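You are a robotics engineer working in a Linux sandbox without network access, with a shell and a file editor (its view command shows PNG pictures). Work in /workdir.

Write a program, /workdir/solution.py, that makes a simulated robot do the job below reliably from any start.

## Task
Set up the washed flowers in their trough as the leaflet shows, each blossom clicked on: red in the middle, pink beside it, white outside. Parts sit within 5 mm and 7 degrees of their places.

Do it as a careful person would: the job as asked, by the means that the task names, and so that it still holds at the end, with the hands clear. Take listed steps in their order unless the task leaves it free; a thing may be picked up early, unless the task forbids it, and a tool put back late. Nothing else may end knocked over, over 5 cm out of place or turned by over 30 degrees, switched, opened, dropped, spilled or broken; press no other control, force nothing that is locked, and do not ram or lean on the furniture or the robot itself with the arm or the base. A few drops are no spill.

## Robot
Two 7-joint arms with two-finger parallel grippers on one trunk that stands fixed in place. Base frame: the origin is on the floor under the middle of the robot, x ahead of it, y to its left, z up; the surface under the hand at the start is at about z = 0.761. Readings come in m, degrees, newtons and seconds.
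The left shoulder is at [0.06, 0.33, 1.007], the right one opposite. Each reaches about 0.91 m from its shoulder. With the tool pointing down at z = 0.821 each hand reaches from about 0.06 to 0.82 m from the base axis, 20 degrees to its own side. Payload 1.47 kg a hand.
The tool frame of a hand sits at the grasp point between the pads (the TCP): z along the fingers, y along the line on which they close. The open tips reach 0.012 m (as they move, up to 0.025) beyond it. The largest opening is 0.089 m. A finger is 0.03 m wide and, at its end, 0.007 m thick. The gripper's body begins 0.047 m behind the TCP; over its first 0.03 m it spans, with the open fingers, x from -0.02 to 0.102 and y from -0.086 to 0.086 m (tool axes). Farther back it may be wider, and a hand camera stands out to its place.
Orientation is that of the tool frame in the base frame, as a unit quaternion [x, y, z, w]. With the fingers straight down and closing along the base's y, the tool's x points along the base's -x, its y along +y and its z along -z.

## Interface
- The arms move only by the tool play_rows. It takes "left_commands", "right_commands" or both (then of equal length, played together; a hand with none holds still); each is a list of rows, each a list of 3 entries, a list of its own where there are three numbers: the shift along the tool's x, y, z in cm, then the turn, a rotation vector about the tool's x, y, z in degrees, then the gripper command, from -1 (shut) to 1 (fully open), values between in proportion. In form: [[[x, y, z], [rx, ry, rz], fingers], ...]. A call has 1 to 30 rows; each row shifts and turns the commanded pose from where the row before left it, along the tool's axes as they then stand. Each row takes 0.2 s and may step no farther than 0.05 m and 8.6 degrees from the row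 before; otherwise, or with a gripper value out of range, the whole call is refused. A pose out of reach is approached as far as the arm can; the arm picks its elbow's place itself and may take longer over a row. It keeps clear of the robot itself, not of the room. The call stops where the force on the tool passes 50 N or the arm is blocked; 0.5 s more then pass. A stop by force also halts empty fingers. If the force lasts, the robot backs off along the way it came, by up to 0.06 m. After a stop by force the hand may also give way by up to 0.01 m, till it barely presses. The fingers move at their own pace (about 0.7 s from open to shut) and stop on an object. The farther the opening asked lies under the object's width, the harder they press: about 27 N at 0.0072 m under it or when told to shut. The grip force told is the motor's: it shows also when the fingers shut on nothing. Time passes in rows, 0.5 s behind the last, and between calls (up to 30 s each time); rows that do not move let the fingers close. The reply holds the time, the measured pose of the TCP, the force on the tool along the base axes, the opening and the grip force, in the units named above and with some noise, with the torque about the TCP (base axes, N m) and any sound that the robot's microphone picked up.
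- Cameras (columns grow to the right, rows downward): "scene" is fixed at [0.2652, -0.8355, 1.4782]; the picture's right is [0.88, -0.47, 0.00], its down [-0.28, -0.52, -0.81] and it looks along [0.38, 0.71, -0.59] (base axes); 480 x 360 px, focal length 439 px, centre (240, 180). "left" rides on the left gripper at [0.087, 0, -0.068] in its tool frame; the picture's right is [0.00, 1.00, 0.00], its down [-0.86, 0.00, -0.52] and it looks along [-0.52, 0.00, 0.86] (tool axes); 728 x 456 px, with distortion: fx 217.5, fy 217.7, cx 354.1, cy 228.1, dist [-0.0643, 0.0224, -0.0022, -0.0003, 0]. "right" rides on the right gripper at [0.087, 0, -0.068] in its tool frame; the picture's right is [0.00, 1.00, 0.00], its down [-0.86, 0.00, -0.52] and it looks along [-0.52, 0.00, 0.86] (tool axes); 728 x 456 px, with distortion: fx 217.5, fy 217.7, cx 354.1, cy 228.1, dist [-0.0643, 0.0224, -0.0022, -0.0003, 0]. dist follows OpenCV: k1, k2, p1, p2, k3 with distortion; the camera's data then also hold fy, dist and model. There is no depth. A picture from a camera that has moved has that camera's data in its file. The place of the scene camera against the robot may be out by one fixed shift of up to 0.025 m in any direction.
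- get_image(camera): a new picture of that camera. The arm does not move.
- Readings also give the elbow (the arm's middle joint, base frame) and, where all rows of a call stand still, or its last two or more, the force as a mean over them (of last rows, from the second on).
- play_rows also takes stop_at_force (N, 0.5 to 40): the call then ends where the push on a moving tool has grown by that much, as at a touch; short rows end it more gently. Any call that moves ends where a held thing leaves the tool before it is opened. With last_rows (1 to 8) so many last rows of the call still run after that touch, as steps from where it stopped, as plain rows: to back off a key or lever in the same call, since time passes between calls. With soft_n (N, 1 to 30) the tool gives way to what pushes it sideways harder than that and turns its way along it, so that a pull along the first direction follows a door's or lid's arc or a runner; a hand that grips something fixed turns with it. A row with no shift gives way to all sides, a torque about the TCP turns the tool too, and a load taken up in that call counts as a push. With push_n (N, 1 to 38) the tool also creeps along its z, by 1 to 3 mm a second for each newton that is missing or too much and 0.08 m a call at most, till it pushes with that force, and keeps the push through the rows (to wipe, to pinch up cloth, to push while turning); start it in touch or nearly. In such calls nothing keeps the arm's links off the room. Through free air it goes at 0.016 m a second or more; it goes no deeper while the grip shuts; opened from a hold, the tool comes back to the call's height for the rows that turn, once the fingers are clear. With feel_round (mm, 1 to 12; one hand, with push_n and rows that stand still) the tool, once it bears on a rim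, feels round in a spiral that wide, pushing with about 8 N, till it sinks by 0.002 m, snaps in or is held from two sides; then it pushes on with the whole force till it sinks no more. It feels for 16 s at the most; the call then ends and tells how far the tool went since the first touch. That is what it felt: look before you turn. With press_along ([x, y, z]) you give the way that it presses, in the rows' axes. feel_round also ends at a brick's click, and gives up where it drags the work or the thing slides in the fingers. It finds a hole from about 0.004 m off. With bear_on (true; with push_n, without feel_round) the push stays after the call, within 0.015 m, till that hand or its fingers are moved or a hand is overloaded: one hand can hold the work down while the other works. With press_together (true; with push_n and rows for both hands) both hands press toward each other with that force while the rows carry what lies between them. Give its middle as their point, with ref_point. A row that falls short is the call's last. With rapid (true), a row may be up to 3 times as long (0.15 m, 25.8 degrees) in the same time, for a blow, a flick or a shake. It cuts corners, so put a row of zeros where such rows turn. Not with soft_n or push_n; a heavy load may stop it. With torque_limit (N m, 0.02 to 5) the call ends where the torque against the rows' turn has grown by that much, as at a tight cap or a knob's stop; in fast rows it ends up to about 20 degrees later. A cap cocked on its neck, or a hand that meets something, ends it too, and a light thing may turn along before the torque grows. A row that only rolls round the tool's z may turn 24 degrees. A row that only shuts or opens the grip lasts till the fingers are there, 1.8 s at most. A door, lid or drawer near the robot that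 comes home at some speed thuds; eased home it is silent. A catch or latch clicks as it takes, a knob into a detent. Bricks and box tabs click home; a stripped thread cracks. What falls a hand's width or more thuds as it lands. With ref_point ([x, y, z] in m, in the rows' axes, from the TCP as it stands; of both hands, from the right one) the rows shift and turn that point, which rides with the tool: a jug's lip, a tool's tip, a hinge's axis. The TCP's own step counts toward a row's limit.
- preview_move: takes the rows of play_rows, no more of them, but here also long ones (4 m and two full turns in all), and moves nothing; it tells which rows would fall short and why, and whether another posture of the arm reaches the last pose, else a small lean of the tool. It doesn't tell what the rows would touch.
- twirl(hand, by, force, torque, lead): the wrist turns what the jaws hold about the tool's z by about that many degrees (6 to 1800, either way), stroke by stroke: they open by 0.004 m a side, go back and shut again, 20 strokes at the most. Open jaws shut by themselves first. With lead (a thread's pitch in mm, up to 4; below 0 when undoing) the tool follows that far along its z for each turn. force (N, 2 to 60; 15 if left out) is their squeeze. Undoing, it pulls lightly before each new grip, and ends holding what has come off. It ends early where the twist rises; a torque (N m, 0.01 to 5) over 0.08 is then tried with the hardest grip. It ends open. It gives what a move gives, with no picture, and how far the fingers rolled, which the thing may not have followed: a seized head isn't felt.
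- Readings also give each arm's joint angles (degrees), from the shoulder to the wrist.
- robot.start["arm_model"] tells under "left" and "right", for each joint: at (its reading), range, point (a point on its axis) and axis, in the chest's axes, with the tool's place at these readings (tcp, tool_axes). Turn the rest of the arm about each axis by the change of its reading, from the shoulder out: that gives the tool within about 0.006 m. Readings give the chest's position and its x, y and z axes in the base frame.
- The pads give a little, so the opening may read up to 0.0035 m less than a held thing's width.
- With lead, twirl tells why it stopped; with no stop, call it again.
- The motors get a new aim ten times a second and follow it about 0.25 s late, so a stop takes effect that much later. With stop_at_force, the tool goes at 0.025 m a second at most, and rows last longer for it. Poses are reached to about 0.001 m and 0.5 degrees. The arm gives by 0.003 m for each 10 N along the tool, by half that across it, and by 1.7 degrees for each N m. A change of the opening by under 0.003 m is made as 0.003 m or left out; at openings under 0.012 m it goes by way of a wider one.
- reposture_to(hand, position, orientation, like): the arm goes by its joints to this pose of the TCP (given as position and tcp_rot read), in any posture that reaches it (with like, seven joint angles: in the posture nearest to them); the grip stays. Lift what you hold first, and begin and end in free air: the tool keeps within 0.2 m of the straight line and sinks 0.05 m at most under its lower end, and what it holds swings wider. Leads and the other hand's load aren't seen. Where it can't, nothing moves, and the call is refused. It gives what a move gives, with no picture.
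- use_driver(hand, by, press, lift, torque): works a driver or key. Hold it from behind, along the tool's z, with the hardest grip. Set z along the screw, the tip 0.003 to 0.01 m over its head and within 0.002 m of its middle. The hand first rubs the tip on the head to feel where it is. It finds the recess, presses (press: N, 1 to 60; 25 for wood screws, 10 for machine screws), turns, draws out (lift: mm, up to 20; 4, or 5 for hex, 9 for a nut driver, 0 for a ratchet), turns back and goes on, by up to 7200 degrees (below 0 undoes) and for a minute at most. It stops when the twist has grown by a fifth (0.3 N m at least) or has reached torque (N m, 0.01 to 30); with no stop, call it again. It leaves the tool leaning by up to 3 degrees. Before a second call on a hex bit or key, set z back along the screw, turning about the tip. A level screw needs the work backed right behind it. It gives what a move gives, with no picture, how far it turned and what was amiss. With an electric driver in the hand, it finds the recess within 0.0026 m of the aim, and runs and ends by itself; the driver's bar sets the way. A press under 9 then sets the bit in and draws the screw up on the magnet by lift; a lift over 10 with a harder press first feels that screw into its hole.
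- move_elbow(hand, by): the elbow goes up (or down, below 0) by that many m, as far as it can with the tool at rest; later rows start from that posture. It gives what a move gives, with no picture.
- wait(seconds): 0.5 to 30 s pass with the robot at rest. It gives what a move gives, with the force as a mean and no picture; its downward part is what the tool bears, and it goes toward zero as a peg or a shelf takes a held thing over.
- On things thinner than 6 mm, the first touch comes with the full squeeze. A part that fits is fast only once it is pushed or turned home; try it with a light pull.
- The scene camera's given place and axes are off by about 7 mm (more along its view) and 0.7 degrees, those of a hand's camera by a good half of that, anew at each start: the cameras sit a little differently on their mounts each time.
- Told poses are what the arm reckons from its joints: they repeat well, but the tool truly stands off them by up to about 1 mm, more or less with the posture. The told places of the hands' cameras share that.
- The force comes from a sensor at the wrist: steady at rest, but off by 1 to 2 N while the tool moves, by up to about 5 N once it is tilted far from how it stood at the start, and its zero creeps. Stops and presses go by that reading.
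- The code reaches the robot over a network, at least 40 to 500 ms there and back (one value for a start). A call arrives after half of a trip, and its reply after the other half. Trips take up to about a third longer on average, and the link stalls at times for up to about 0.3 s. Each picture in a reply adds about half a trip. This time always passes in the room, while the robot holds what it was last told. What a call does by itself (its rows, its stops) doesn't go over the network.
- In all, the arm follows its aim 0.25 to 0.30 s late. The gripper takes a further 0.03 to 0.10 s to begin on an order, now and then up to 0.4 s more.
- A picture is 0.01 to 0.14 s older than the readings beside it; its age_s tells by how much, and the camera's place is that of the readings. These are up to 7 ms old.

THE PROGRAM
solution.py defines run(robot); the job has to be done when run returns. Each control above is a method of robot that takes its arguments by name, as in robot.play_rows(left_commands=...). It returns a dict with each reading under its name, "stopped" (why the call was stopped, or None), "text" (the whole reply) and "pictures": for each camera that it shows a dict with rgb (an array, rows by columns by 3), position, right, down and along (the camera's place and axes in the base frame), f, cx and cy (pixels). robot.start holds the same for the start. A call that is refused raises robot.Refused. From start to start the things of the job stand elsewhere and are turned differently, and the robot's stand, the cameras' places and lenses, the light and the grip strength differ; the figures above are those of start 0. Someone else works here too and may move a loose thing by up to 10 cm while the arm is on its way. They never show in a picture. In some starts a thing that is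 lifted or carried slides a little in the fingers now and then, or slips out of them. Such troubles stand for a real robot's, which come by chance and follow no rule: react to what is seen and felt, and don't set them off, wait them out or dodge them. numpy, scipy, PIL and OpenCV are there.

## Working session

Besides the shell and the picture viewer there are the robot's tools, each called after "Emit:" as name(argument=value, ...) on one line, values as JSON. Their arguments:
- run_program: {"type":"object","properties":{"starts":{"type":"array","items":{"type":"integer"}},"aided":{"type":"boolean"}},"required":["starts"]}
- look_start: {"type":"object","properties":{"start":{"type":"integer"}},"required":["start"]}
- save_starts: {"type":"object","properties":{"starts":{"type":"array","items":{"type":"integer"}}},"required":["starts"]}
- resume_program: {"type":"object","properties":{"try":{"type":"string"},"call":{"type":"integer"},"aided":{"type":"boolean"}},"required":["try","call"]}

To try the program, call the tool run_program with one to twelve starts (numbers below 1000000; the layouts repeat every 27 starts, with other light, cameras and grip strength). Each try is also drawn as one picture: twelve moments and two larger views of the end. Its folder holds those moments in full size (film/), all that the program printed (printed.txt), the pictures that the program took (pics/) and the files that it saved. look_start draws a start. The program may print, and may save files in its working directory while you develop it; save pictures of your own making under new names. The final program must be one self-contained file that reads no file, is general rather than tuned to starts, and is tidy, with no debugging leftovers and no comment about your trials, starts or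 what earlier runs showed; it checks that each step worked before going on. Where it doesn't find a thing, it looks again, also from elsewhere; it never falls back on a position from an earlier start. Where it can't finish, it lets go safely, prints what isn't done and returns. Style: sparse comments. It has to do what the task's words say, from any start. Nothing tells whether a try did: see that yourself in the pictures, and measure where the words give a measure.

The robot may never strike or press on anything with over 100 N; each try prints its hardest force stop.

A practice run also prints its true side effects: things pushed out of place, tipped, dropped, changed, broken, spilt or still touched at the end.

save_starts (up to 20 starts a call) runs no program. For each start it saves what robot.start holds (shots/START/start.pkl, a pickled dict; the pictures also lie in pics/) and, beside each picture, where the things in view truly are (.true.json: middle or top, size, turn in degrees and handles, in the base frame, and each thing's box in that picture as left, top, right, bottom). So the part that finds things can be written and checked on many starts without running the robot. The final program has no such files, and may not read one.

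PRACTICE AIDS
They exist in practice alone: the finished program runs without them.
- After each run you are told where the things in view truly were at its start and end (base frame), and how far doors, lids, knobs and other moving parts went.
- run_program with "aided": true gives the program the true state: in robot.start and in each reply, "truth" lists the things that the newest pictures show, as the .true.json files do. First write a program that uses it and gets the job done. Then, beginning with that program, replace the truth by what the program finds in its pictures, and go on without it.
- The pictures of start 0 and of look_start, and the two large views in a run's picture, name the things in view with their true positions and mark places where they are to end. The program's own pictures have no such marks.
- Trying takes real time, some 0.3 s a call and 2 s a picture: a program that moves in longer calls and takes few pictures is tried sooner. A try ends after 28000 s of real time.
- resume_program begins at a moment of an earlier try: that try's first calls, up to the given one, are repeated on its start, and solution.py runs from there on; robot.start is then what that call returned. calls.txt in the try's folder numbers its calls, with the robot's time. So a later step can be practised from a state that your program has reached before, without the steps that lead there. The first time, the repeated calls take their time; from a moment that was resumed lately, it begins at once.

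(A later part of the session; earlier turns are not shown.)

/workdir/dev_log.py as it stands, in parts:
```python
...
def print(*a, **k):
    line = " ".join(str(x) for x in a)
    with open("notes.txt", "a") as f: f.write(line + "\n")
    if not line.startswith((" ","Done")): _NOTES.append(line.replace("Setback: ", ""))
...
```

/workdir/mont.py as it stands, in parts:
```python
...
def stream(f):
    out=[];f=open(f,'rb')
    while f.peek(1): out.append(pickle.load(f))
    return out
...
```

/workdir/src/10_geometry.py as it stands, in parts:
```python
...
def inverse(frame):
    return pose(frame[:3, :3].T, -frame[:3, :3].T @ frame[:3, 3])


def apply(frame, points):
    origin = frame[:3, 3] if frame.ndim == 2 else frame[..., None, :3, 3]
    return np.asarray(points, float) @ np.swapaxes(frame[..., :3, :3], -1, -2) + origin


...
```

```bash
cd /workdir && cat src/50_grips.py; cat b.sh n.sh cl.py dev_log.py
```

```text
# ---------------------------------------------------------------- grips

def grip_frame(tilt, height, beyond, size, roll=0):
    """A tool frame in a part's frame. The tool leans by `tilt` from the part's axis, crosses it
    `height` millimetres up, and the finger tips end `beyond` millimetres past it."""
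    rotation = turn(Y, -tilt) @ DOWN @ turn(Z, roll)
    return pose(rotation, height * MM * Z + (beyond * MM - tip_reach(size)) * rotation[:, 2])


class Part:
    """A piece of the set.

    `styles` are the ways to hold it for fitting and `rough_styles` those for moving it aside; each is
    a cost and its variants (cost, grip frame). `rests` are ways to put it on the board, `marks` the
    points that a camera should see, and `rises` the angles over its cross plane to see them from."""

    def __init__(self, frame):
        self.frame = frame

    @property
    def balls(self):
        return moved_balls(self.frame, self.shape)

    def refit(self, views, leeway=1):
        return Fit(self.frame, type(self).outline, views, self.kind, leeway * np.array(self.spread), self.pivot)

    def shown_in(self, view):
        return bool(self.refit([view], 0.4).views)

    def lies_under(self, stem):
        offsets = along(stem.frame, *range(0, 161, 4))[:, None] - self.balls[:, :3]
        return ((norm(offsets[..., :2], axis=-1) < self.balls[:, 3]) & (offsets[..., 2] > 4 * MM)).any()


class Holder(Part):
    name, shape, spins, lead = "holder", HOLDER_BALLS, (0, 180), 0.062
    outline, kind, spread, pivot = holder_outline, "dark", [3, 3, 2, 1.5, 1.5, 2], 0.025
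    size, widths, opening = 0.015, (0.011, 0.019), 0.023
    marks, rises = np.vstack([MOUTHS, MOUTHS * [1, 1.2, 0.1]]), (45, 60)
    styles = [(abs(spin - 90) / 90 + abs(tilt) / 20, [(0, pose(turn(Z, spin)) @ grip_frame(tilt, 65, 10, 0.015))])
              for spin in range(0, 180, 30) for tilt in (0, 12, -12, 22)]
    rough_styles = styles + [(2, [(-beyond / 6, grip_frame(tilt, 67, beyond, 0.015, roll)) for beyond in (6, 3, 0)])
                             for tilt in (40, 55, 68) for roll in (0, 180)]
    rests = [flat_pose(0, 0, 0, yaw) for yaw in (0, 25, -25)]


class SeatedHolder(Holder):
    spread, marks = [2, 2, 2, 0.5, 0.5, 1], MOUTHS


class Stem(Part):
    name, shape, spins, lead = "stem", STEM_BALLS, range(0, 360, 10), 0.04
    outline, kind, spread, pivot = stem_outline, "green", [3, 3, 8, 2, 2, 0], STEM_LENGTH / 2
    size, widths, opening = 0.008, (0.004, 0.0115), 0.018
    marks, rises = np.outer([0, 15, 30, 45, 60, 150, 160], MM * Z), (-15, 25)
    styles = [(abs(tilt - 62) / 20, [(abs(height - 55) / 15 + (7 - beyond) / 3, grip_frame(tilt, height, beyond, 0.008))
                                     for height in (55, 60, 46, 37) for beyond in (7, 5, 3.5)])
              for tilt in (62, 74, 50)]
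    rough_styles = [(abs(tilt - 90) / 30, [(abs(height - 55) / 60 + (6 - beyond) / 3 + abs(aside) / 6,
                                            shifted(grip_frame(tilt, height, beyond, 0.008, roll), aside * MM * Y))
                                           for height in (55, 40, 25, 10, 0, 156, 163) for beyond in (6, 3)
                                           for aside in (0, 3, -3) if height < 100 or tilt <= 90])
                    for tilt in (90, 68, 112, 50, 130) for roll in (0, 180)]
    rests = [flat_pose(0, 0, 0.016, yaw) @ raised(pose(turn(Y, 87)), -STEM_LENGTH / 2)
             for yaw in (90, -90, 60, -60, 120, -120)]


class PlantedStem(Stem):
    outline, spread = planted_outline, [2, 2, 4, 1.5, 1.5, 0]
    marks = np.outer([45, 55, 65, 150, 160], MM * Z)


class Blossom(Part):
    shape, spins, lead = BLOSSOM_BALLS, range(0, 360, 15), 0.03
    size, widths, opening = 0.040, (0.022, 0.052), 0.060
    marks, rises = np.outer([8, 12, 30], MM * Z), (-15, 28)
    styles = [(tilt / 25, [(0, grip_frame(tilt, 27, 10, 0.040, roll))]) for tilt in (0, 15, 28, 40, 52) for roll in (0, 180)]
    rough_styles = styles + [(3, [(0, grip_frame(tilt, 27, 6, 0.040, roll))]) for tilt in (80, 105, 125) for roll in (0, 180)]
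    rests = [np.eye(4)] + [flat_pose(0, 0, 0.016, yaw) @ pose(turn(Y, 70)) for yaw in (0, 90, 180, 270)]

    def __init__(self, frame, colour):
        super().__init__(frame)
        self.colour, self.name = colour, f"{colour} blossom"

    def refit(self, views):
        guess = blossom_near(along(self.frame, HEAD_HEIGHT / MM), {view: view.room(0.5) for view in views}, 4 * MM)[1]
        lean = 0 if guess[2, 2] > 0.99 else 8
        return Fit(guess, socket_outline, views, "green", [3, 3, 3, lean, lean, 0], 6 * MM)

    def shown_in(self, view):
        return (view.at("petal_like", petal_spots(self.frame, 8, 14, 19)).mean() > 0.35
                and (petal_colour(self.frame, [view]) == "white") == (self.colour == "white"))


class Reach:
    """A tool frame, the frame from which it is approached, and the posture there."""

    def __init__(self, cost=np.inf, tool=None, hover=None, joints=None, grip=None):
        self.cost, self.tool, self.hover, self.joints, self.grip = cost, tool, hover, joints, grip


def best_reach(arm, part, frame, variants, world, lead=None, slack=0):
    """The best of the grips on the part at this frame, at any turn about its axis.

    The hand comes along its own z, or with `lead` along the part's axis. The fingers may graze
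    other things by `slack` millimetres."""
    grips = np.array([grip for _, grip in variants])
    tools = np.array([frame @ pose(turn(Z, spin)) @ grips for spin in part.spins])
    tools = tools[tools[:, 0, 2, 2] < -0.05]
    if not len(tools):
        return Reach()
    fingers, body = finger_balls(part.opening), grown(BODY_BALLS, 4 * MM)
    fingers, body = (np.vstack([balls, balls - [0, 0, 0.025, 0]]) for balls in (fingers, body))
    nearby = world.around(tools[..., :3, 3].mean((0, 1)), 0.2)
    gaps = nearby.gap(moved_balls(tools, np.vstack([finger_balls(part.size), fingers]))) / MM + slack
    free = gaps > 0.8
    room = world.gap(moved_balls(tools[free], body)) / MM
    costs = np.full(gaps.shape, np.inf)
    costs[free] = np.where(room > 0, np.maximum(0, 3 + slack - gaps[free]) / 2 + np.maximum(0, 15 - room) / 16, np.inf)
    costs += [cost for cost, _ in variants]
    rows = np.flatnonzero(np.isfinite(costs.min(1)))
    if not len(rows):
        return Reach()
    chosen = costs[rows].argmin(1)
    tools, costs = tools[rows, chosen], costs[rows, chosen]
    hovers = np.array([shifted(tool, -0.05 * tool[:3, 2] if lead is None else lead * frame[:3, 2]) for tool in tools])
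    joints, strain = arm.reachable(hovers, world, 2 * MM, part.size if lead else part.opening)
    costs = costs + strain + arm.kinematics.solve(tools, joints, 10)[1] / 2
    best = costs.argmin()
    return Reach(costs[best], tools[best], hovers[best], joints[best], grips[chosen[best]])


class Plan:
    """How an arm takes a part and where it brings it: to its seat, or else aside."""

    def __init__(self, cost=np.inf, part=None, arm=None, pick=None, put=None, slack=0):
        self.cost, self.part, self.arm, self.pick, self.put, self.slack = cost, part, arm, pick, put, slack
        self.aside = False


def cheapest(options):
    return min(options, key=lambda option: option.cost, default=Plan())


#!/bin/bash
# lines before each setback
for r in "$@"; do echo "== $r"; ./n.sh $r . 2000 | grep -B${B:-4} -m${M:-3} "^Setback\|^While\|CRASH" | sed 's/\(\[[0-9]*[lr] [0-9]*\]\)\{5,\}/[..]/'; done
#!/bin/bash
# n.sh RUN [from-pattern] [lines]
awk '/^  \[/{printf "%s",substr($0,3);next}{print}' /workdir/runs/$1/notes.txt | sed -n "/${2:-.}/,\$p" | head -${3:-60} | cut -c1-230
from off import *
d=sys.argv[1];t0,t1=map(float,sys.argv[2:4]);f=lambda x:np.round(x).astype(int).tolist()
for c in stream(f'runs/{d}/calls.pkl'):
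    s=c['state'];t=s['readings']['clock']
    if t0<=t<=t1 and c['name']!='get_image':
        a=c['args'];h=a.get('hand') or ('left' if 'left_commands' in a else 'right');r=c.get('reply')
        if r: print(s['call']+1,r['clock'],c['name'][:4],h[0],'at',f(apply(inverse(s['bench']),r[h+'_position'])*1e3),'F',f(r[h+'_contact_force']),r[h+'_width'],(f(r[h+'_joint angles']),f(a['like'])) if 'like' in a else '',str(r['stopped'])[:60] if r['stopped'] else '',r.get('heard',''))
        else: print('REF',h[0],f(a['like']))


import pickle as _pickle, time as _time, traceback as _tb, resource as _res, sys as _sys
_TRUTH, _NOTES, _FITS, _JOB, _CALLS = [], [], [], [], [0]
_say = print
def print(*a, **k):
    line = " ".join(str(x) for x in a)
    with open("notes.txt", "a") as f: f.write(line + "\n")
    if not line.startswith((" ","Done")): _NOTES.append(line.replace("Setback: ", ""))
def _dump(name, x):
    with open(name, "ab") as f: _pickle.dump(x, f)
def _part(p): return p and (type(p).__name__, p.frame, getattr(p, "colour", None))
def _state():
    job = _JOB[-1]
    return dict(call=_CALLS[0], bench=job.bench, holder=job.holder and job.holder.frame, loose=[_part(p) for p in job.loose],
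                planted={k: p.frame for k, p in job.planted.items()}, crowned={k: _part(p) for k, p in job.crowned.items()},
                held={a.side: (a.held.name, a.load) for a in job.arms if a.held},
                arms={a.side: dict(lens_fix=a.lens_fix, tint=a.tint, mounts=a.mounts[:9], held=_part(a.held), grasp=a.grasp, opening=a.opening, aim=a.aim) for a in job.arms},
                readings={k: v for k, v in job.left.readings.items() if k not in ("pictures", "truth", "text", "arm_model")})
def _logged_look(self, *a, **k):
    reply = self.robot.get_image(camera=self.side)
    pic = reply["pictures"][self.side]
    f = _sys._getframe(1); tag = []
    while f: tag.append(f.f_code.co_name); f = f.f_back
    extra = _state()
    _dump("log2.pkl", dict(side=self.side, pic={k: v for k, v in pic.items() if k != "rgb"}, sum=int(pic["rgb"].sum()), fix=self.lens_fix.copy(), tint=self.tint.copy(), tag=[t for t in tag if t not in ("look", "new")][:4], truth=reply.get("truth"), extra=extra, readings=extra["readings"]))
    _TRUTH.append(reply.get("truth"))
    print(f"  [{len(_TRUTH)-1}{self.side[0]} {self.readings['clock']:.0f}]")
    view = View(pic, self); self.mounts.append(view.mount); view.index = len(_TRUTH) - 1
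    return view
Arm.look = _logged_look
class _Robot:
    def __init__(s, robot): s._r = robot; s.start = robot.start; s.Refused = robot.Refused
    def __getattr__(s, name):
        def call(**k):
            e = dict(name=name, args=k, state=_state())
            try:
                r = getattr(s._r, name)(**k); _CALLS[0] += 1
                e["reply"] = {k: v for k, v in r.items() if k not in ("pictures", "truth")}
                return r
            except s.Refused as x:
                e["refused"] = str(x); print("  refused", _CALLS[0], name, k.get("hand"), _f(k.get("like", 0)))
                raise
            finally: _dump("calls.pkl", e)
        return call
def _f(x): return "[" + " ".join("%.1f" % v for v in np.ravel(x)) + "]"
def _err(A, B): return _f(np.r_[step_between(A, B)] * [1e3, 1e3, 1e3, 1, 1, 1])
def _wrap(cls, name, after):
    old = getattr(cls, name)
    def new(self, *a, **k):
        r = old(self, *a, **k); after(self, r, *a, **k); return r
    setattr(cls, name, new)
def _fit(self, r, guess, outline, views, kind, spread, pivot=0, hiders=None):
    name = getattr(outline, "__name__", "foot_")[:-8] or "foot"; views = list(views)
    _FITS.append(dict(name=name, guess=guess, frame=self.frame, views=[v.index for v in views], good=[v.index for v in self.views], spread=spread, pivot=pivot))
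    if len(views) < 7: print(f"  fit{len(_FITS)-1} {name} {_err(raised(guess, pivot), raised(self.frame, pivot))} {self.support:.2f} {','.join(str(v.index) + ('' if v in self.views else 'x') for v in views)}")
_wrap(Fit, "__init__", _fit)
_wrap(Job, "__init__", lambda s, r, *a: _JOB.append(s))
_note = Arm.note
def _noted(self, reply, off):
    if reply["stopped"] or reply.get("heard"): print("  stop", self.side[0], reply["clock"], str(reply["stopped"]).split("; the comm")[0].replace("the force on the tool changed by as much as was asked", "touch").replace("it sank and bears again, or is held from two sides", "sank").split("hand): ")[-1][:150], reply.get("heard", ""), reply[self.side + "_width"])
    _note(self, reply, off)
Arm.note = _noted
_wrap(Job, "lower", lambda s, r, *a, **k: print("  lower", round(r * 1e3, 1), *a[3:]))
_wrap(Job, "take", lambda s, r, arm, part, pick: print("  took", arm.side, part.name, arm.width, "tilt", round(angle(pick.grip[:3, 2], -Z)), "tip", _f(apply(pick.grip, (0, 0, tip_reach(part.size))) * 1e3), "call", _CALLS[0]))
_wrap(Job, "choose", lambda s, r, *a: print("  choose", r.part.name, _f(apply(inverse(s.bench), along(r.part.frame, 0, 160 if r.part.name == "stem" else 27)) * 1e3), r.arm.side, "ASIDE" * r.aside, _f([r.cost, r.pick.cost, r.put.cost]), "call", _CALLS[0]))
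def _stock(s, r, views):
    T = {(t["name"], tuple(t["centre"])): t for v in views for t in _TRUTH[v.index] or []}.values()
    def off(p):
        c = along(p.frame, {"stem": 80, "holder": 38}.get(p.name, 19)); d = [norm(c - t["centre"]) for t in T if t["name"].endswith(p.name)]
        return round(min(d) * 1e3) if d else (apply(inverse(s.bench), c)[:2] * 1e3).round().astype(int).tolist()
    print("  stock", " ".join(f"{p.name[0]}{off(p)}" for p in s.loose))
_wrap(Job, "take_stock", _stock)
_run = run
def run(robot):
    t = _time.time(); c = _time.process_time()
    try:
        _run(_Robot(robot))
    except Exception:
        print("CRASH " + _tb.format_exc()[-600:])
    finally:
        _pickle.dump(_FITS, open("fits.pkl", "wb"))
        _say(" ".join(n + (f" x{_NOTES.count(n)}" if _NOTES.count(n) > 1 else "") for n in dict.fromkeys(_NOTES))[-800:])
        _say("real", round(_time.time() - t), "cpu", round(_time.process_time() - c), "views", len(_TRUTH), "MB", _res.getrusage(_res.RUSAGE_SELF).ru_maxrss // 1024)
```

```bash
cd /workdir && B=8 M=2 ./b.sh 015_start130 015_start133 015_start136 015_start151
```

```text
== 015_start130
  fit77 pin [-0.7 -0.2 -0.4 -0.0 -0.0 -0.0] 0.64 98,99
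[100l 972]  fit78 socket [-0.4 -0.2 -1.6 -0.4 0.2 0.0] 0.76 98,99,100
  fit79 pin [-0.4 -0.1 -0.4 0.0 0.0 0.0] 0.76 98,99,100
  stop r 979.1 touch  0.0448
  lower 2.9
  lower 2.4 12
  stop r 984.5 None snap 0.0448
  lower 0.4 24
Setback: the right arm fell short.
[..]  stock w199 w502
  choose white blossom [-104.5 578.2 -18.0 -104.5 578.2 9.0] left  [4.2 1.4 0.5] call 484
[115l 1062][116l 1066]  fit94 socket [0.0 0.0 0.0 0.0 0.0 0.0] 0.00 115x,116x
[117l 1069]  fit95 socket [0.0 0.0 0.0 0.0 0.0 0.0] 0.00 115x,116x,117x
Setback: the white blossom is not where it was seen.
== 015_start133
[36l 230][37l 235]  fit37 stem [-0.1 1.6 -0.3 0.6 -0.1 0.0] 0.81 36,37
[38l 242]  fit38 stem [-0.1 -0.4 1.0 0.4 -0.1 -0.0] 0.74 38
  took left stem 0.0082 tilt 74 tip [3.4 0.0 54.0] call 124
[39l 256][40r 264]  fit39 foot [-3.1 -1.7 9.0 -0.0 2.6 0.0] 0.82 39,40
  fit40 holder [0.0 -2.5 2.1 0.7 -0.2 0.3] 0.64 39,40
  stop l 268.1 the force on the tool passed its limit at 52 N (the readings are from after the stop)  0.0082
[41l 268][42r 268]  fit41 foot [3.7 -0.4 -7.4 -1.2 -3.6 -0.0] 0.93 41,42
  fit42 holder [-1.3 -0.7 0.6 0.5 -0.1 0.8] 0.62 41,42
Setback: the left arm fell short.
== 015_start136
  lower 9.8
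[59l 402][60r 402]  fit51 planted [0.4 2.0 -0.3 -0.1 0.5 0.0] 0.85 59,60
Done: outer left stem.
  choose stem [-196.6 359.2 2.0 -38.3 372.4 21.0] left  [5.8 4.0 0.2] call 199
[61l 409][62l 413]  fit52 stem [0.3 -1.2 -0.2 0.2 0.1 0.0] 0.94 61,62
[63l 418]  fit53 stem [0.3 0.6 0.5 -0.2 0.3 0.0] 0.82 63
  took left stem 0.008 tilt 74 tip [3.4 0.0 54.0] call 210
  stop l 437.8 the held thing left the tool thud, thud, thud 0.0
Setback: the stem slipped out of the fingers.
[..]  stock s1 r4 w11 p3 w9
  choose stem [-12.2 -83.4 49.2 -158.3 -116.9 105.3] left  [2.3 0.7 0.7] call 250
[78l 513][79l 520]  fit66 stem [-1.5 0.1 -0.9 -0.1 1.2 0.0] 0.53 78,79
[80l 522]  fit67 stem [0.8 0.5 -0.4 0.1 -0.4 0.0] 0.54 78,79,80
[81l 534]  fit68 stem [-0.2 0.1 -0.7 -0.2 -0.2 0.0] 0.33 81x
Setback: the stem is no longer under the hand.
== 015_start151
  lower 2.7
  stop r 538.8 None snap 0.0443
  lower -0.1 12
Done: middle red blossom.
  choose pink blossom [-77.3 -253.2 1.6 -77.3 -253.2 28.6] right  [2.6 0.3 0.1] call 302
[81r 551][82r 554]  fit67 socket [0.7 -0.3 2.2 0.0 0.0 -0.0] 0.47 81,82x
[83r 562]  fit68 socket [-4.3 -1.6 -1.5 -2.3 5.8 -0.0] 0.40 81,82x,83x
[84r 566]  fit69 socket [-4.4 -2.7 -2.3 -3.7 7.0 -0.0] 0.24 81,82x,83x,84x
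Setback: the pink blossom is not where it was seen.
--
[111r 758]  took right white blossom 0.0338 tilt 40 tip [6.4 0.0 19.3] call 416
[112l 786][113l 792]  fit91 socket [-0.7 2.5 -0.5 1.0 -0.6 0.0] 0.82 112,113
  fit92 pin [1.0 1.6 2.8 -0.0 0.0 -0.0] 0.77 112,113
  stop r 798.0 touch  0.0443
  lower 2.5
  lower 1.5 12
  stop r 802.4 None snap 0.0443
  lower 0.4 24
Setback: the right arm fell short.
```

```bash
cd /workdir && python cl.py 015_start130 975 1000; echo; python cl.py 015_start151 795 830; echo; python cl.py 015_start133 255 280; echo; python cl.py 015_start136 415 445
```

```text
444 979.1 play r at [-4, 123, 202] F [0, 1, 1] 0.0448  stopped in row 16 (right hand): the force on the tool change 
445 981.6 play r at [-4, 123, 201] F [0, 3, 8] 0.0448   
446 984.5 play r at [-3, 123, 199] F [0, 7, 17] 0.0448   snap
447 985.5 play r at [-3, 122, 199] F [0, 8, 16] 0.0448   
448 987.4 play r at [-3, 122, 199] F [0, 0, 0] 0.0605   
449 989.4 play r at [-18, 105, 228] F [0, 0, 0] 0.0605   
450 993.4 repo r at [-95, -205, 383] F [0, 0, 0] 0.0605 ([22, 2, -13, 88, 5, 81, 2], [20, 1, -10, 88, 5, 81, 2])  
451 997.3 repo r at [-255, -366, 275] F [0, 0, 0] 0.0605 ([-10, -22, 0, 126, 0, 75, -141], [-10, -22, -1, 126, 0, 75, -141])  
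452 998.7 play l at [-86, 71, 139] F [2, 0, -3] 0.0124   
453 1001.9 repo l at [-99, 57, 116] F [2, 0, -2] 0.0124 ([51, 32, -1, 99, -56, 74, -2], [52, 32, -3, 99, -55, 74, -2])  

432 800.0 play r at [-4, 121, 202] F [0, 3, 8] 0.0443   
433 802.4 play r at [-3, 120, 201] F [0, 6, 17] 0.0443   snap
434 803.2 play r at [-2, 120, 201] F [2, 7, 17] 0.0443   
435 804.8 play r at [-2, 120, 201] F [0, 0, 0] 0.0605   
436 806.6 play r at [-10, 102, 231] F [0, 0, 0] 0.0605   
437 808.5 repo r at [-169, -115, 354] F [0, 0, 0] 0.0605 ([5, -6, 7, 99, 2, 81, -92], [7, -6, 6, 99, 2, 81, -92])  
438 810.2 repo r at [-265, -298, 265] F [0, 0, 0] 0.0605 ([-10, -22, -1, 126, 0, 75, -141], [-10, -22, -1, 126, 0, 75, -141])  
439 811.2 play l at [-103, 91, 162] F [-1, 0, 1] 0.013   
440 814.2 repo l at [-134, -31, 188] F [0, 0, 1] 0.013 ([44, 29, 8, 86, -36, 53, -106], [45, 29, 6, 86, -35, 53, -106])  
442 816.1 repo l at [-70, 211, 207] F [0, 1, 1] 0.013 ([20, 34, -2, 66, 7, 88, -146], [21, 34, -3, 66, 7, 88, -146])  
444 817.7 repo l at [-14, 200, 208] F [-1, 0, 1] 0.013 ([27, 27, -4, 82, -7, 58, -144], [28, 27, -7, 82, -6, 59, -144])  
446 819.0 repo l at [-49, 332, 212] F [0, 0, 0] 0.013 ([12, 22, -2, 84, 1, 73, -148], [12, 23, -2, 84, 1, 73, -148])  
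448 824.9 repo l at [-74, 292, 210] F [-1, 0, 1] 0.013 ([19, 20, -4, 88, -4, 72, 94], [19, 19, -3, 89, -4, 72, 95])  
450 826.7 repo l at [-62, 101, 212] F [0, 0, 1] 0.013 ([28, 36, 2, 65, 2, 76, 136], [27, 35, 4, 65, 1, 76, 136])  
452 833.2 repo l at [-270, 502, 265] F [0, 0, 0] 0.013 ([-9, -22, -2, 127, -1, 75, -140], [-10, -22, -1, 126, 0, 75, -141])  

128 260.6 repo r at [-24, -69, 136] F [1, 0, 1] 0.0129 ([7, 27, 0, 102, 55, 79, 14], [7, 27, 0, 102, 55, 79, 14])  
129 263.8 repo r at [13, -63, 113] F [1, 0, 1] 0.0129 ([6, 37, 1, 90, 52, 80, -99], [8, 37, 0, 90, 53, 81, -99])  
131 265.6 play l at [-19, 38, 164] F [-1, 6, 15] 0.0082   
132 268.1 play l at [-16, 33, 162] F [0, 2, 5] 0.0082  stopped in row 8 (left hand): the force on the tool passed i 
135 270.4 play l at [-22, 36, 162] F [0, 2, 7] 0.0082   
136 272.2 play l at [-19, 34, 158] F [-2, 8, 27] 0.0082   
137 275.4 repo r at [-166, -372, 268] F [0, 0, 0] 0.0129 ([-10, -22, -1, 126, 0, 76, -140], [-10, -22, -1, 127, 0, 75, -141])  
138 278.6 repo l at [-123, 21, 117] F [0, 0, 0] 0.0082 ([56, 21, 2, 108, -41, 73, 60], [55, 21, 3, 108, -41, 73, 60])  
139 281.4 repo l at [-135, -78, 39] F [0, 0, 0] 0.0082 ([54, 38, -2, 87, -7, 66, 151], [53, 39, -1, 87, -8, 67, 151])  

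206 417.5 repo l at [-132, 381, 77] F [0, 0, 0] 0.0179 ([-25, 0, -8, 136, 12, 59, 148], [-26, 0, -7, 136, 12, 59, 148])  
208 421.5 play l at [-139, 368, 31] F [0, 0, 0] 0.0179   
209 423.0 play l at [-140, 368, 31] F [0, -1, 0] 0.008   
210 425.3 play l at [-140, 368, 100] F [0, 0, 0] 0.008   
211 428.8 repo r at [-196, -515, 266] F [0, 0, 0] 0.0124 ([-9, -22, -2, 126, 0, 75, -140], [-10, -22, -1, 126, 0, 75, -141])  
212 431.1 repo l at [-94, 385, 171] F [0, 0, -1] 0.008 ([-24, -1, -8, 121, 10, 75, 152], [-24, -1, -8, 121, 10, 75, 152])  
213 437.8 repo l at [-163, -34, 184] F [0, -1, 0] 0.0 ([50, -18, 10, 157, -96, 56, -64], [53, -18, 6, 157, -98, 57, -64]) stopped (left hand): the held thing left the tool; the comma thud, thud, thud
214 439.3 play l at [-162, -34, 184] F [0, 0, 0] 0.02   
215 441.1 play l at [-210, -31, 199] F [0, 0, 0] 0.02   
216 442.3 repo r at [-196, -515, 266] F [0, 0, 0] 0.0124 ([-9, -22, -2, 126, 0, 75, -140], [-10, -22, -1, 126, 0, 75, -141])  
217 443.8 play l at [-210, -31, 200] F [1, -1, 0] 0.0129   
218 446.8 repo l at [-51, 117, 399] F [0, 0, 0] 0.0129 ([30, -13, 0, 105, -36, 86, -138], [29, -13, 1, 105, -36, 86, -138])  
```

```bash
cd /workdir && cat mv.py off.py; python - <<'E'
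from off import *
for c in stream('runs/015_start130/calls.pkl'):
    if 443<=c['state']['call']<=448: print(c['state']['call']+1, {k:(v if 'comm' not in k else (len(v),np.round(np.sum([r[0] for r in v],0),2))) for k,v in c['args'].items()}); print(c['reply']['text'][:420].replace('\n',' | '))
E
```

```text
from off import *
import os
for d in sorted(os.listdir('runs')):
    if not d.startswith(tuple(sys.argv[1:])): continue
    L=stream(f'runs/{d}/log2.pkl');known=[];out=[]
    for i,e in enumerate(L):
        x=e['extra']
        for t in e['truth'] or []:
            c=np.array(t['centre'])
            if any(n==t['name'] and norm(c-k)<.008 for n,k in known): continue
            seen=any(n==t['name'] for n,k in known);known.append((t['name'],c))
            if i>19 and seen and x['bench'] is not None:
                p=apply(inverse(x['bench']),c)*1e3
                if p[2]<41 or not any(k in t['name'] for k in('stem','blossom')): out.append(f"{i}:{t['name'].split()[-1][:4]}{p.round().astype(int).tolist()}")
    txt=open(f'runs/{d}/notes.txt').read()
    print(d[9:],'aside',txt.count('ASIDE'),' '.join(out))
import glob,pickle,sys,time
from mont import *
for f in sorted(glob.glob('/workdir/src/*.py')): exec(compile(open(f).read(),f,'exec'))
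DBG=[]
def DEBUG(*a): DBG.append(a)
np.set_printoptions(suppress=True,precision=2,linewidth=170)
class FakeArm(Arm):
    def __init__(s,side): s.side=side;s.mounts=[];s.lens_fix=np.eye(4);s.tint=np.ones(3,np.float32)
def views(d,usefix=True,only=None):
    arms={s:FakeArm(s) for s in('left','right')};V=[]
    for e in load(d):
        a=arms[e['side']];a.readings=e['readings']
        if usefix: a.lens_fix=e['fix']
        if 'tint' in e: a.tint=e['tint']
        if only is not None and len(V) not in only and len(V)>18: V.append(None);continue
        v=View(e['pic'],a);a.mounts.append(v.mount);v.index=len(V);v.truth=e['truth'];v.tag=e['tag'];v.rd=e['readings'];v.extra=e.get('extra');V.append(v)
    return V
def truths(V):
    return list({(t['name'],tuple(t['centre'])):t for v in V for t in v.truth}.values())
RUNS=['005_start0','005_start4']+[f'006_start{s}' for s in [1,3,6,7,8,10,16,18,23,24,26]]
def zoom(v,box,k,gamma=.7):
    im=v.rgb[box[1]:box[3],box[0]:box[2],::-1]
    im=cv2.resize((255*(np.clip(im,0,255)/255)**gamma).astype(np.uint8),None,fx=k,fy=k,interpolation=cv2.INTER_CUBIC)
    def draw(P,c=(0,0,255),line=False,r=1):
        uv=(v.project(np.asarray(P).reshape(-1,3))-box[:2]+.5)*k-.5
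        if line: cv2.polylines(im,[(uv*16).astype(np.int32)],False,c,1,cv2.LINE_AA,4)
        else:
            for p in uv: cv2.circle(im,(int(p[0]*16),int(p[1]*16)),16*r,c,-1,cv2.LINE_AA,4)
    return im,draw
def around(v,P,w,h,k,gamma=.7):
    u=v.project(np.asarray(P));x=int(np.clip(u[0]-w//2,0,728-w));y=int(np.clip(u[1]-h//2,0,456-h))
    return zoom(v,(x,y,x+w,y+h),k,gamma)

def cviews(d):
    V=views(d);C=pickle.load(open('/workdir/cal.pkl','rb'))
    for v in V: v.arm.lens_fix=C[d,v.arm.side]
    tr=[t for t in truths(V) if t['name']=='flower trough'][0]
    B=flat_pose(*tr['centre'][:2],(tr['foot_top_z'][0]+tr['centre'][2]-.0225)/2,tr['yaw']+90)
    for side in('left','right'):
        W=[v for v in V if v.arm.side==side];balance(W[0].arm,W,B)
    return V,B
def ortho(v,F,ur,vr,res):
    a,b=np.meshgrid(np.arange(ur[0],ur[1],res)*MM,np.arange(vr[0],vr[1],res)*MM)
    im=v.at('rgb',apply(F,np.stack([a,b,0*a],-1)))[...,::-1]
    im=np.ascontiguousarray((255*(im/255)**.7).astype(np.uint8))
    for x in range(ur[0],ur[1],10):
        for y in range(vr[0],vr[1],10):
            cv2.circle(im,(round((x-ur[0])/res),round((y-vr[0])/res)),2 if x%50==0 and y%50==0 else 1,(0,0,255) if x==0 or y==0 else (255,0,0),-1)
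    return im
class FakeRobot:
    class Refused(Exception): pass
    def __init__(s,n): s.start=pickle.load(open(f'/workdir/shots/{n%27}/start.pkl','rb'))
def job_at(d,v):
    J=Job(FakeRobot(int(d.split('start')[1])));x=v.extra;J.left.readings.update(v.rd)
    J.bench=x['bench'];J.holder=None if x['holder'] is None else Holder(x['holder'])
    J.loose=[(Blossom(f,c) if c else globals()[k](f)) for k,f,c in x['loose']];J.planted={k:PlantedStem(f) for k,f in x['planted'].items()};J.crowned={k:Blossom(f[1] if isinstance(f,tuple) else f,COLOURS[k]) for k,f in x['crowned'].items()}
    return J
class _E:
    def __init__(s,x): s.extra=x;s.rd=x['readings']
def job_call(d,call):
    C=stream(f'/workdir/runs/{d}/calls.pkl');x=[c['state'] for c in C if c['state']['call']==call][0]
    J=job_at(d,_E(x))
    for a in J.arms:
        s=x['arms'][a.side];a.aim=s['aim'];a.opening=s['opening'];a.grasp=s['grasp']
        if s['held']: k,f,c=s['held'];a.held=Blossom(f,c) if c else globals()[k](f)
    return J
def with_hiders(d,v,subject=None):
    J=job_at(d,v);a=getattr(J,v.arm.side);v.hiders=J.hiders(a,*([subject(J)] if subject else []));return v
444 {'right_commands': (16, array([ 1.36, -0.01,  1.6 ])), 'stop_at_force': 4}
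clock: 979.1 | left_position: [0.5544, 0.049, 0.9043] | left_tcp_rot: [0.692, 0.039, 0.477, -0.541] | left_contact_force: [1.7, -0.3, -2.2] | left_ft_torque: [0.24, -0.25, 0.21] | left_width: 0.0184 | left_finger_force: 0.1 | left_joint angles: [62.3, 49.3, -8.7, 90.2, -73.3, 98.9, 93.6] | left_elbow: [0.1859, 0.1068, 1.159] | right_position: [0.632, 0.1076, 0.9672] | right_tcp_rot: [-0.55, 0.813, 0.004, 0.194] | right_contact_force: [0.3
445 {'right_commands': (8, array([ 0.6 , -0.01,  0.79])), 'stop_at_force': 12}
clock: 981.6 | left_position: [0.5543, 0.049, 0.9044] | left_tcp_rot: [0.691, 0.039, 0.477, -0.541] | left_contact_force: [1.7, -0.5, -2.1] | left_ft_torque: [0.23, -0.25, 0.24] | left_width: 0.0184 | left_finger_force: 0.0 | left_joint angles: [62.3, 49.3, -8.7, 90.2, -73.3, 98.9, 93.6] | left_elbow: [0.1859, 0.1068, 1.159] | right_position: [0.632, 0.1076, 0.9666] | right_tcp_rot: [-0.551, 0.811, 0.007, 0.198] | right_contact_force: [0.
446 {'right_commands': (10, array([ 0.85, -0.02,  1.03])), 'stop_at_force': 24}
clock: 984.5 | left_position: [0.5541, 0.0489, 0.9044] | left_tcp_rot: [0.691, 0.039, 0.477, -0.541] | left_contact_force: [1.5, -0.5, -2.1] | left_ft_torque: [0.22, -0.25, 0.21] | left_width: 0.0184 | left_finger_force: 0.0 | left_joint angles: [62.4, 49.3, -8.7, 90.2, -73.3, 98.9, 93.6] | left_elbow: [0.1859, 0.1068, 1.159] | right_position: [0.6324, 0.1076, 0.9643] | right_tcp_rot: [-0.554, 0.808, 0.008, 0.199] | right_contact_force: [
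447 {'right_commands': (1, array([ 0.04, -0.03, -0.06]))}
clock: 985.5 | left_position: [0.5541, 0.049, 0.9044] | left_tcp_rot: [0.691, 0.039, 0.477, -0.541] | left_contact_force: [1.5, -0.4, -2.1] | left_ft_torque: [0.23, -0.25, 0.2] | left_width: 0.0184 | left_finger_force: 0.1 | left_joint angles: [62.4, 49.3, -8.7, 90.2, -73.3, 98.9, 93.6] | left_elbow: [0.1859, 0.1068, 1.159] | right_position: [0.6327, 0.1066, 0.9646] | right_tcp_rot: [-0.55, 0.812, 0.006, 0.194] | right_contact_force: [0.0
448 {'right_commands': (2, array([0., 0., 0.]))}
clock: 987.4 | left_position: [0.5544, 0.0489, 0.9042] | left_tcp_rot: [0.692, 0.039, 0.477, -0.541] | left_contact_force: [1.7, -0.1, -2.2] | left_mean force: [1.61, -0.36, -2.21] | left_ft_torque: [0.24, -0.27, 0.21] | left_width: 0.0184 | left_finger_force: 0.1 | left_joint angles: [62.4, 49.3, -8.7, 90.2, -73.3, 98.9, 93.6] | left_elbow: [0.1859, 0.1068, 1.159] | right_position: [0.6328, 0.1065, 0.9642] | right_tcp_rot: [-0.549, 0.813
449 {'right_commands': (6, array([ 0., -0., -5.]))}
clock: 989.4 | left_position: [0.5544, 0.0488, 0.9042] | left_tcp_rot: [0.692, 0.039, 0.477, -0.541] | left_contact_force: [1.5, -0.4, -2.2] | left_ft_torque: [0.23, -0.25, 0.2] | left_width: 0.0184 | left_finger_force: 0.0 | left_joint angles: [62.4, 49.3, -8.7, 90.2, -73.3, 98.9, 93.6] | left_elbow: [0.1859, 0.1068, 1.159] | right_position: [0.6188, 0.0884, 0.9932] | right_tcp_rot: [-0.548, 0.817, 0.001, 0.178] | right_contact_force: [0
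```

```bash
cd /workdir && ./n.sh 015_start136 "slipped out" 40
```

```text
Setback: the stem slipped out of the fingers.
[64l 449][65l 453][66l 456][67l 459][68l 462][69l 468][70l 470][71r 480][72r 484][73r 487][74r 492][75r 496][76r 499][77r 503]  stock s1 r4 w11 p3 w9
  choose stem [-12.2 -83.4 49.2 -158.3 -116.9 105.3] left  [2.3 0.7 0.7] call 250
[78l 513][79l 520]  fit66 stem [-1.5 0.1 -0.9 -0.1 1.2 0.0] 0.53 78,79
[80l 522]  fit67 stem [0.8 0.5 -0.4 0.1 -0.4 0.0] 0.54 78,79,80
[81l 534]  fit68 stem [-0.2 0.1 -0.7 -0.2 -0.2 0.0] 0.33 81x
Setback: the stem is no longer under the hand.
[82l 543][83l 547][84l 550][85l 553][86l 555][87l 561][88l 565][89r 578][90r 582][91r 586][92r 589][93r 595][94r 598][95r 601][96r 604]  stock s1 r6 w6 p7 w267
  choose stem [-10.7 -26.4 46.5 -157.2 0.5 105.1] right  [2.2 0.7 0.7] call 303
[97r 615][98r 620]  fit82 stem [-2.0 0.7 1.3 0.1 0.8 0.0] 0.67 97,98
[99r 630]  fit83 stem [0.9 0.2 -0.0 0.0 -0.2 -0.0] 0.07 99x
Setback: the stem is no longer under the hand.
[100l 639][101l 644][102l 647][103l 650][104l 654][105l 660][106l 663][107r 677][108r 681][109r 686][110r 688][111r 694][112r 697][113r 701][114r 705]  stock s3 r10 w11 p9 w8
  choose stem [-9.2 -26.6 45.0 -160.5 0.9 89.3] right  [1.4 0.8 0.6] call 352
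[115r 715][116r 722]  fit97 stem [0.2 0.2 0.3 0.0 -0.8 -0.0] 0.65 115,116
[117r 729]  fit98 stem [0.4 0.1 -0.0 0.0 -0.1 -0.0] 0.04 117x
Setback: the stem is no longer under the hand.
[118l 739][119l 745][120l 747][121l 750][122l 753][123l 759][124l 762][125r 775][126r 780][127r 785][128r 787][129r 793][130r 795][131r 798][132r 801]  stock s1 r6 w8 p4 w13
  choose stem [-0.6 0.3 44.3 -143.8 56.7 88.0] left  [2.2 0.6 0.6] call 401
[133l 811][134l 817]  fit114 stem [0.6 0.4 0.5 0.5 -0.6 -0.0] 0.67 133,134
[135l 823]  fit115 stem [-3.3 0.6 -0.0 -0.0 -0.1 0.0] 0.09 135x
Setback: the stem is no longer under the hand.
[136l 843][137l 848][138l 851][139l 856][140l 859][141l 867][142l 870][143r 882][144r 886][145r 889][146r 894][147r 897][148r 900][149r 903]  stock s1 r7 p2 w13 w188
  choose stem [-8.6 -81.2 47.0 -155.8 -116.8 98.6] right  [1.6 0.4 0.7] call 451
[150r 913][151r 916]  fit128 stem [-0.1 1.5 0.7 1.4 0.4 0.0] 0.52 150,151
[152r 922]  fit129 stem [-0.6 0.4 0.1 0.3 0.8 0.0] 0.43 150,151,152
[153r 926]  fit130 stem [-0.3 1.5 -0.1 0.8 0.1 -0.0] 0.23 153x
Setback: the stem is no longer under the hand.
[154l 935][155l 938][156l 941][157l 944][158l 948][159l 955][160l 958][161r 970][162r 974][163r 978][164r 980][165r 986][166r 989][167r 992][168r 995]  stock s1 r7 w9 p3 w6
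  choose stem [-8.5 -82.8 48.9 -156.7 -116.6 98.8] right  [1.0 0.3 0.6] call 500
[169r 1005][170r 1010]  fit147 stem [-1.2 -0.3 1.4 -0.2 1.6 -0.0] 0.53 169,170
[171r 1013]  fit148 stem [-1.5 -0.4 1.3 -0.2 1.3 -0.0] 0.51 169,170,171
[172r 1017]  fit149 stem [0.1 -0.5 -0.6 0.4 0.2 0.0] 0.39 172x
Setback: the stem is no longer under the hand.
Not done: outer right stem, middle red blossom, inner left pink blossom, inner right pink blossom, outer left white blossom, outer right white blossom.
```

```bash
cd /workdir && python - <<'E'
from off import *
L=stream('runs/015_start136/log2.pkl');B=None;last={}
for i,e in enumerate(L[:100]):
    if e['extra']['bench'] is None: continue
    B=L[30]['extra']['bench']
    for t in e['truth'] or []:
        if any(k in t['name'] for k in('trough','holder','board')):
            p=(apply(inverse(B),t['centre'])*1e3).round().astype(int).tolist()
            if last.get(t['name'])!=p: print(i,round(e['readings']['clock']),t['name'],p,t.get('yaw'));last[t['name']]=p
E
python mont.py 015_start136 64 65 78 79; python cl.py 015_start136 395 437
```

```text
1 10 stem holder [-106, 98, 38] 121.0
1 10 flower trough [0, 1, 23] -83.0
1 10 flower board [-60, 1, 11] -83.0
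23 114 stem holder [0, 0, 106] 97.0
25 154 stem holder [0, 2, 44] 97.0
33 225 stem holder [-1, 2, 44] 97.0
41 282 stem holder [1, 2, 44] 96.0
59 402 stem holder [0, 2, 44] 97.0
64 449 stem holder [-21, -56, 53] 97.0
64 449 flower trough [2, -56, 26] -83.0
64 449 flower board [-58, -56, 11] -83.0
99 630 stem holder [-21, -55, 53] 97.0
195 398.2 play l at [-22, 76, 97] F [0, -1, 0] 0.008  stopped in row 10 (left hand): the force on the tool changed 
196 399.6 play l at [-21, 76, 97] F [0, 0, 0] 0.0179   
197 401.7 play l at [-67, 65, 115] F [0, 0, 0] 0.0179   
200 404.3 play l at [-66, 65, 115] F [1, 0, 0] 0.0179   
201 409.1 repo l at [-153, 268, 45] F [0, 0, -1] 0.0179 ([23, 0, -6, 152, -56, 59, 140], [15, -1, 2, 152, -55, 59, 139])  
203 412.9 repo l at [-99, 356, 110] F [0, 0, 0] 0.0179 ([-24, 2, -5, 127, 14, 67, 81], [-28, 2, -1, 128, 14, 67, 81])  
205 415.1 play l at [-99, 356, 110] F [1, 0, 0] 0.0179   
206 417.5 repo l at [-132, 381, 77] F [0, 0, 0] 0.0179 ([-25, 0, -8, 136, 12, 59, 148], [-26, 0, -7, 136, 12, 59, 148])  
208 421.5 play l at [-139, 368, 31] F [0, 0, 0] 0.0179   
209 423.0 play l at [-140, 368, 31] F [0, -1, 0] 0.008   
210 425.3 play l at [-140, 368, 100] F [0, 0, 0] 0.008   
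211 428.8 repo r at [-196, -515, 266] F [0, 0, 0] 0.0124 ([-9, -22, -2, 126, 0, 75, -140], [-10, -22, -1, 126, 0, 75, -141])  
212 431.1 repo l at [-94, 385, 171] F [0, 0, -1] 0.008 ([-24, -1, -8, 121, 10, 75, 152], [-24, -1, -8, 121, 10, 75, 152])  
213 437.8 repo l at [-163, -34, 184] F [0, -1, 0] 0.0 ([50, -18, 10, 157, -96, 56, -64], [53, -18, 6, 157, -98, 57, -64]) stopped (left hand): the held thing left the tool; the comma thud, thud, thud
```

View /workdir/v/a.png

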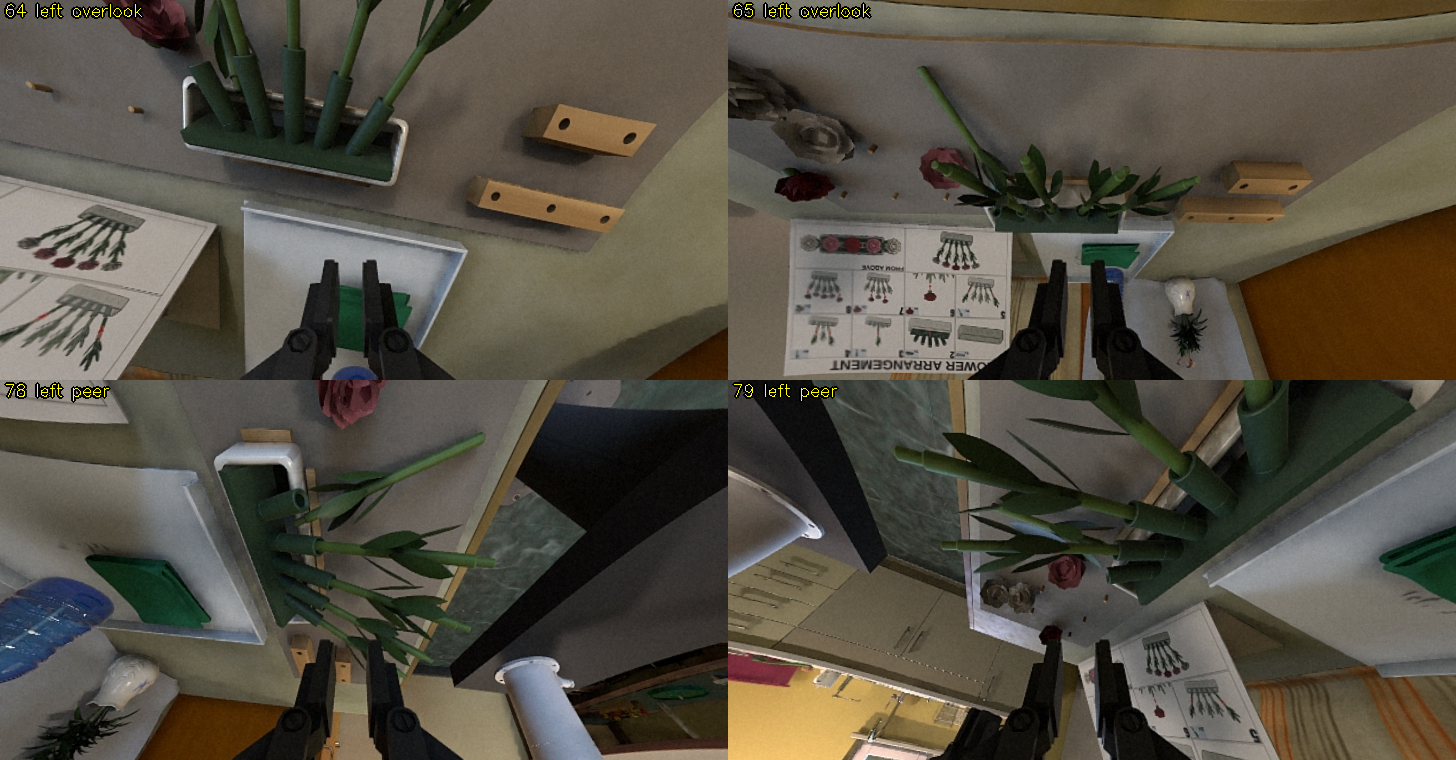

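```bash
cd /workdir && ls runs/015_start136 runs/015_start136/film; tail -5 runs/015_start136/printed.txt | cut -c1-600; python - <<'E'
from off import *
L=stream('runs/015_start136/log2.pkl');B=L[30]['extra']['bench']
for i in (12,13,60,61,62,63,64,65,73):
    print(i,[(t['name'].split()[0][:3]+t['name'].split()[-1][:3],(apply(inverse(B),t['centre'])*1e3).round().astype(int).tolist()) for t in L[i]['truth']])
for c in stream('runs/015_start136/calls.pkl'):
    if c['state']['call']==212: print(c['args'],apply(inverse(B),c['args']['position']));print(c['reply']['stopped'])
E
```

```text
runs/015_start136:
calls.pkl
calls.txt
film
film.png
fits.pkl
log2.pkl
notes.txt
pics
printed.txt
solution.py

runs/015_start136/film:
00_0s.png
01_43s.png
02_81s.png
03_114s.png
04_166s.png
05_251s.png
06_346s.png
07_478s.png
08_663s.png
09_778s.png
10_910s.png
11_1025s.png
the stem slipped out of the fingers. the stem is no longer under the hand. x6 Not done: outer right stem, middle red blossom, inner left pink blossom, inner right pink blossom, outer left white blossom, outer right white blossom.
real 1115 cpu 122 views 173 MB 247
12 [('stehol', [-106, 98, 38]), ('leaste', [-22, 312, 13]), ('leaste', [-160, 289, 12]), ('leaste', [-129, -52, 13]), ('leaste', [-118, 366, 13]), ('leaste', [29, 133, 20]), ('whiblo', [-88, -248, 19]), ('pinblo', [-183, -160, 19]), ('redblo', [-47, -352, 19]), ('pinblo', [-49, -146, 19]), ('whiblo', [-160, -270, 19]), ('flotro', [0, 1, 23]), ('floboa', [-60, 1, 11]), ('micclo', [233, 49, 7]), ('tratra', [269, 16, 5]), ('sprhea', [381, 76, 123])]
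13 [('stehol', [-106, 98, 38]), ('leaste', [-22, 312, 13]), ('leaste', [-160, 289, 12]), ('leaste', [-129, -52, 13]), ('leaste', [-118, 366, 13]), ('leaste', [29, 133, 20]), ('whiblo', [-88, -248, 19]), ('pinblo', [-183, -160, 19]), ('redblo', [-47, -352, 19]), ('pinblo', [-49, -146, 19]), ('whiblo', [-160, -270, 19]), ('flolea', [210, -368, 125]), ('flotro', [0, 1, 23]), ('floboa', [-60, 1, 11])]
60 [('stehol', [0, 2, 44]), ('leaste', [0, -43, 112]), ('leaste', [1, 88, 98]), ('leaste', [0, 46, 112]), ('leaste', [-118, 366, 13]), ('leaste', [0, 2, 122]), ('whiblo', [-88, -248, 19]), ('pinblo', [-183, -160, 19]), ('redblo', [-47, -352, 19]), ('pinblo', [-49, -146, 19]), ('whiblo', [-160, -270, 19]), ('floboa', [-60, 1, 11]), ('flotro', [0, 1, 23]), ('micclo', [233, 49, 7]), ('tratra', [269, 16, 5]), ('flolea', [210, -368, 125])]
61 [('stehol', [0, 2, 44]), ('leaste', [0, -43, 112]), ('leaste', [1, 88, 98]), ('leaste', [0, 46, 112]), ('leaste', [-118, 366, 13]), ('leaste', [0, 2, 122]), ('whiblo', [-88, -248, 19]), ('pinblo', [-183, -160, 19]), ('redblo', [-47, -352, 19]), ('pinblo', [-49, -146, 19]), ('whiblo', [-160, -270, 19]), ('flotro', [0, 1, 23]), ('floboa', [-60, 1, 11]), ('micclo', [233, 49, 7]), ('tratra', [269, 16, 5]), ('flolea', [210, -368, 125])]
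62 [('stehol', [0, 2, 44]), ('leaste', [0, -43, 112]), ('leaste', [1, 88, 98]), ('leaste', [0, 46, 112]), ('leaste', [-118, 366, 13]), ('leaste', [0, 2, 122]), ('whiblo', [-88, -248, 19]), ('pinblo', [-183, -160, 19]), ('redblo', [-47, -352, 19]), ('pinblo', [-49, -146, 19]), ('whiblo', [-160, -270, 19]), ('flotro', [0, 1, 23]), ('floboa', [-60, 1, 11]), ('micclo', [233, 49, 7]), ('tratra', [269, 16, 5]), ('flolea', [210, -368, 125])]
63 [('stehol', [0, 2, 44]), ('leaste', [0, -43, 112]), ('leaste', [1, 88, 98]), ('leaste', [0, 46, 112]), ('leaste', [-118, 366, 13]), ('leaste', [0, 2, 122]), ('whiblo', [-88, -248, 19]), ('pinblo', [-183, -160, 19]), ('redblo', [-47, -352, 19]), ('pinblo', [-49, -146, 19]), ('whiblo', [-160, -270, 19]), ('flotro', [0, 1, 23]), ('floboa', [-60, 1, 11]), ('micclo', [233, 49, 7]), ('tratra', [269, 16, 5]), ('flolea', [210, -368, 125])]
64 [('stehol', [-21, -56, 53]), ('leaste', [-86, -100, 78]), ('leaste', [-74, 27, 73]), ('leaste', [-84, -14, 77]), ('leaste', [-94, -130, 27]), ('leaste', [-93, -58, 81]), ('whiblo', [-100, -295, 17]), ('pinblo', [-398, -732, -751]), ('redblo', [-29, -394, 17]), ('pinblo', [-61, -190, 17]), ('whiblo', [-148, -310, 17]), ('flotro', [2, -56, 26]), ('floboa', [-58, -56, 11]), ('micclo', [233, 49, 7]), ('tratra', [269, 16, 5]), ('sprhea', [381, 76, 123])]
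65 [('stehol', [-21, -56, 53]), ('leaste', [-86, -100, 78]), ('leaste', [-74, 27, 73]), ('leaste', [-84, -14, 77]), ('leaste', [-94, -130, 27]), ('leaste', [-93, -58, 81]), ('whiblo', [-100, -295, 17]), ('pinblo', [-398, -732, -751]), ('redblo', [-29, -394, 17]), ('pinblo', [-61, -190, 17]), ('whiblo', [-148, -310, 17]), ('floboa', [-58, -56, 11]), ('flotro', [2, -56, 26]), ('micclo', [233, 49, 7])]
73 [('stehol', [-21, -56, 53]), ('leaste', [-86, -100, 78]), ('leaste', [-74, 27, 73]), ('leaste', [-84, -14, 77]), ('leaste', [-94, -130, 27]), ('leaste', [-93, -58, 81]), ('whiblo', [-100, -295, 17]), ('pinblo', [-398, -732, -751]), ('redblo', [-29, -394, 17]), ('pinblo', [-61, -190, 17]), ('whiblo', [-148, -310, 17]), ('flotro', [2, -56, 26]), ('floboa', [-58, -56, 11]), ('flolea', [210, -368, 125])]
{'hand': 'left', 'position': [0.4006061939631177, 0.08324199965628187, 0.956991561986845], 'like': [53.2352230937945, -17.535040809116538, 6.077823332736159, 157.44995656414892, -97.8709058219053, 56.80760765251, -63.580468225270806], 'orientation': [0.1301270979708292, 0.8016763944831002, 0.12665174595061118, 0.5695096418410568]} [-0.16 -0.03  0.18]
stopped (left hand): the held thing left the tool; the commanded pose is now the measured one
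```

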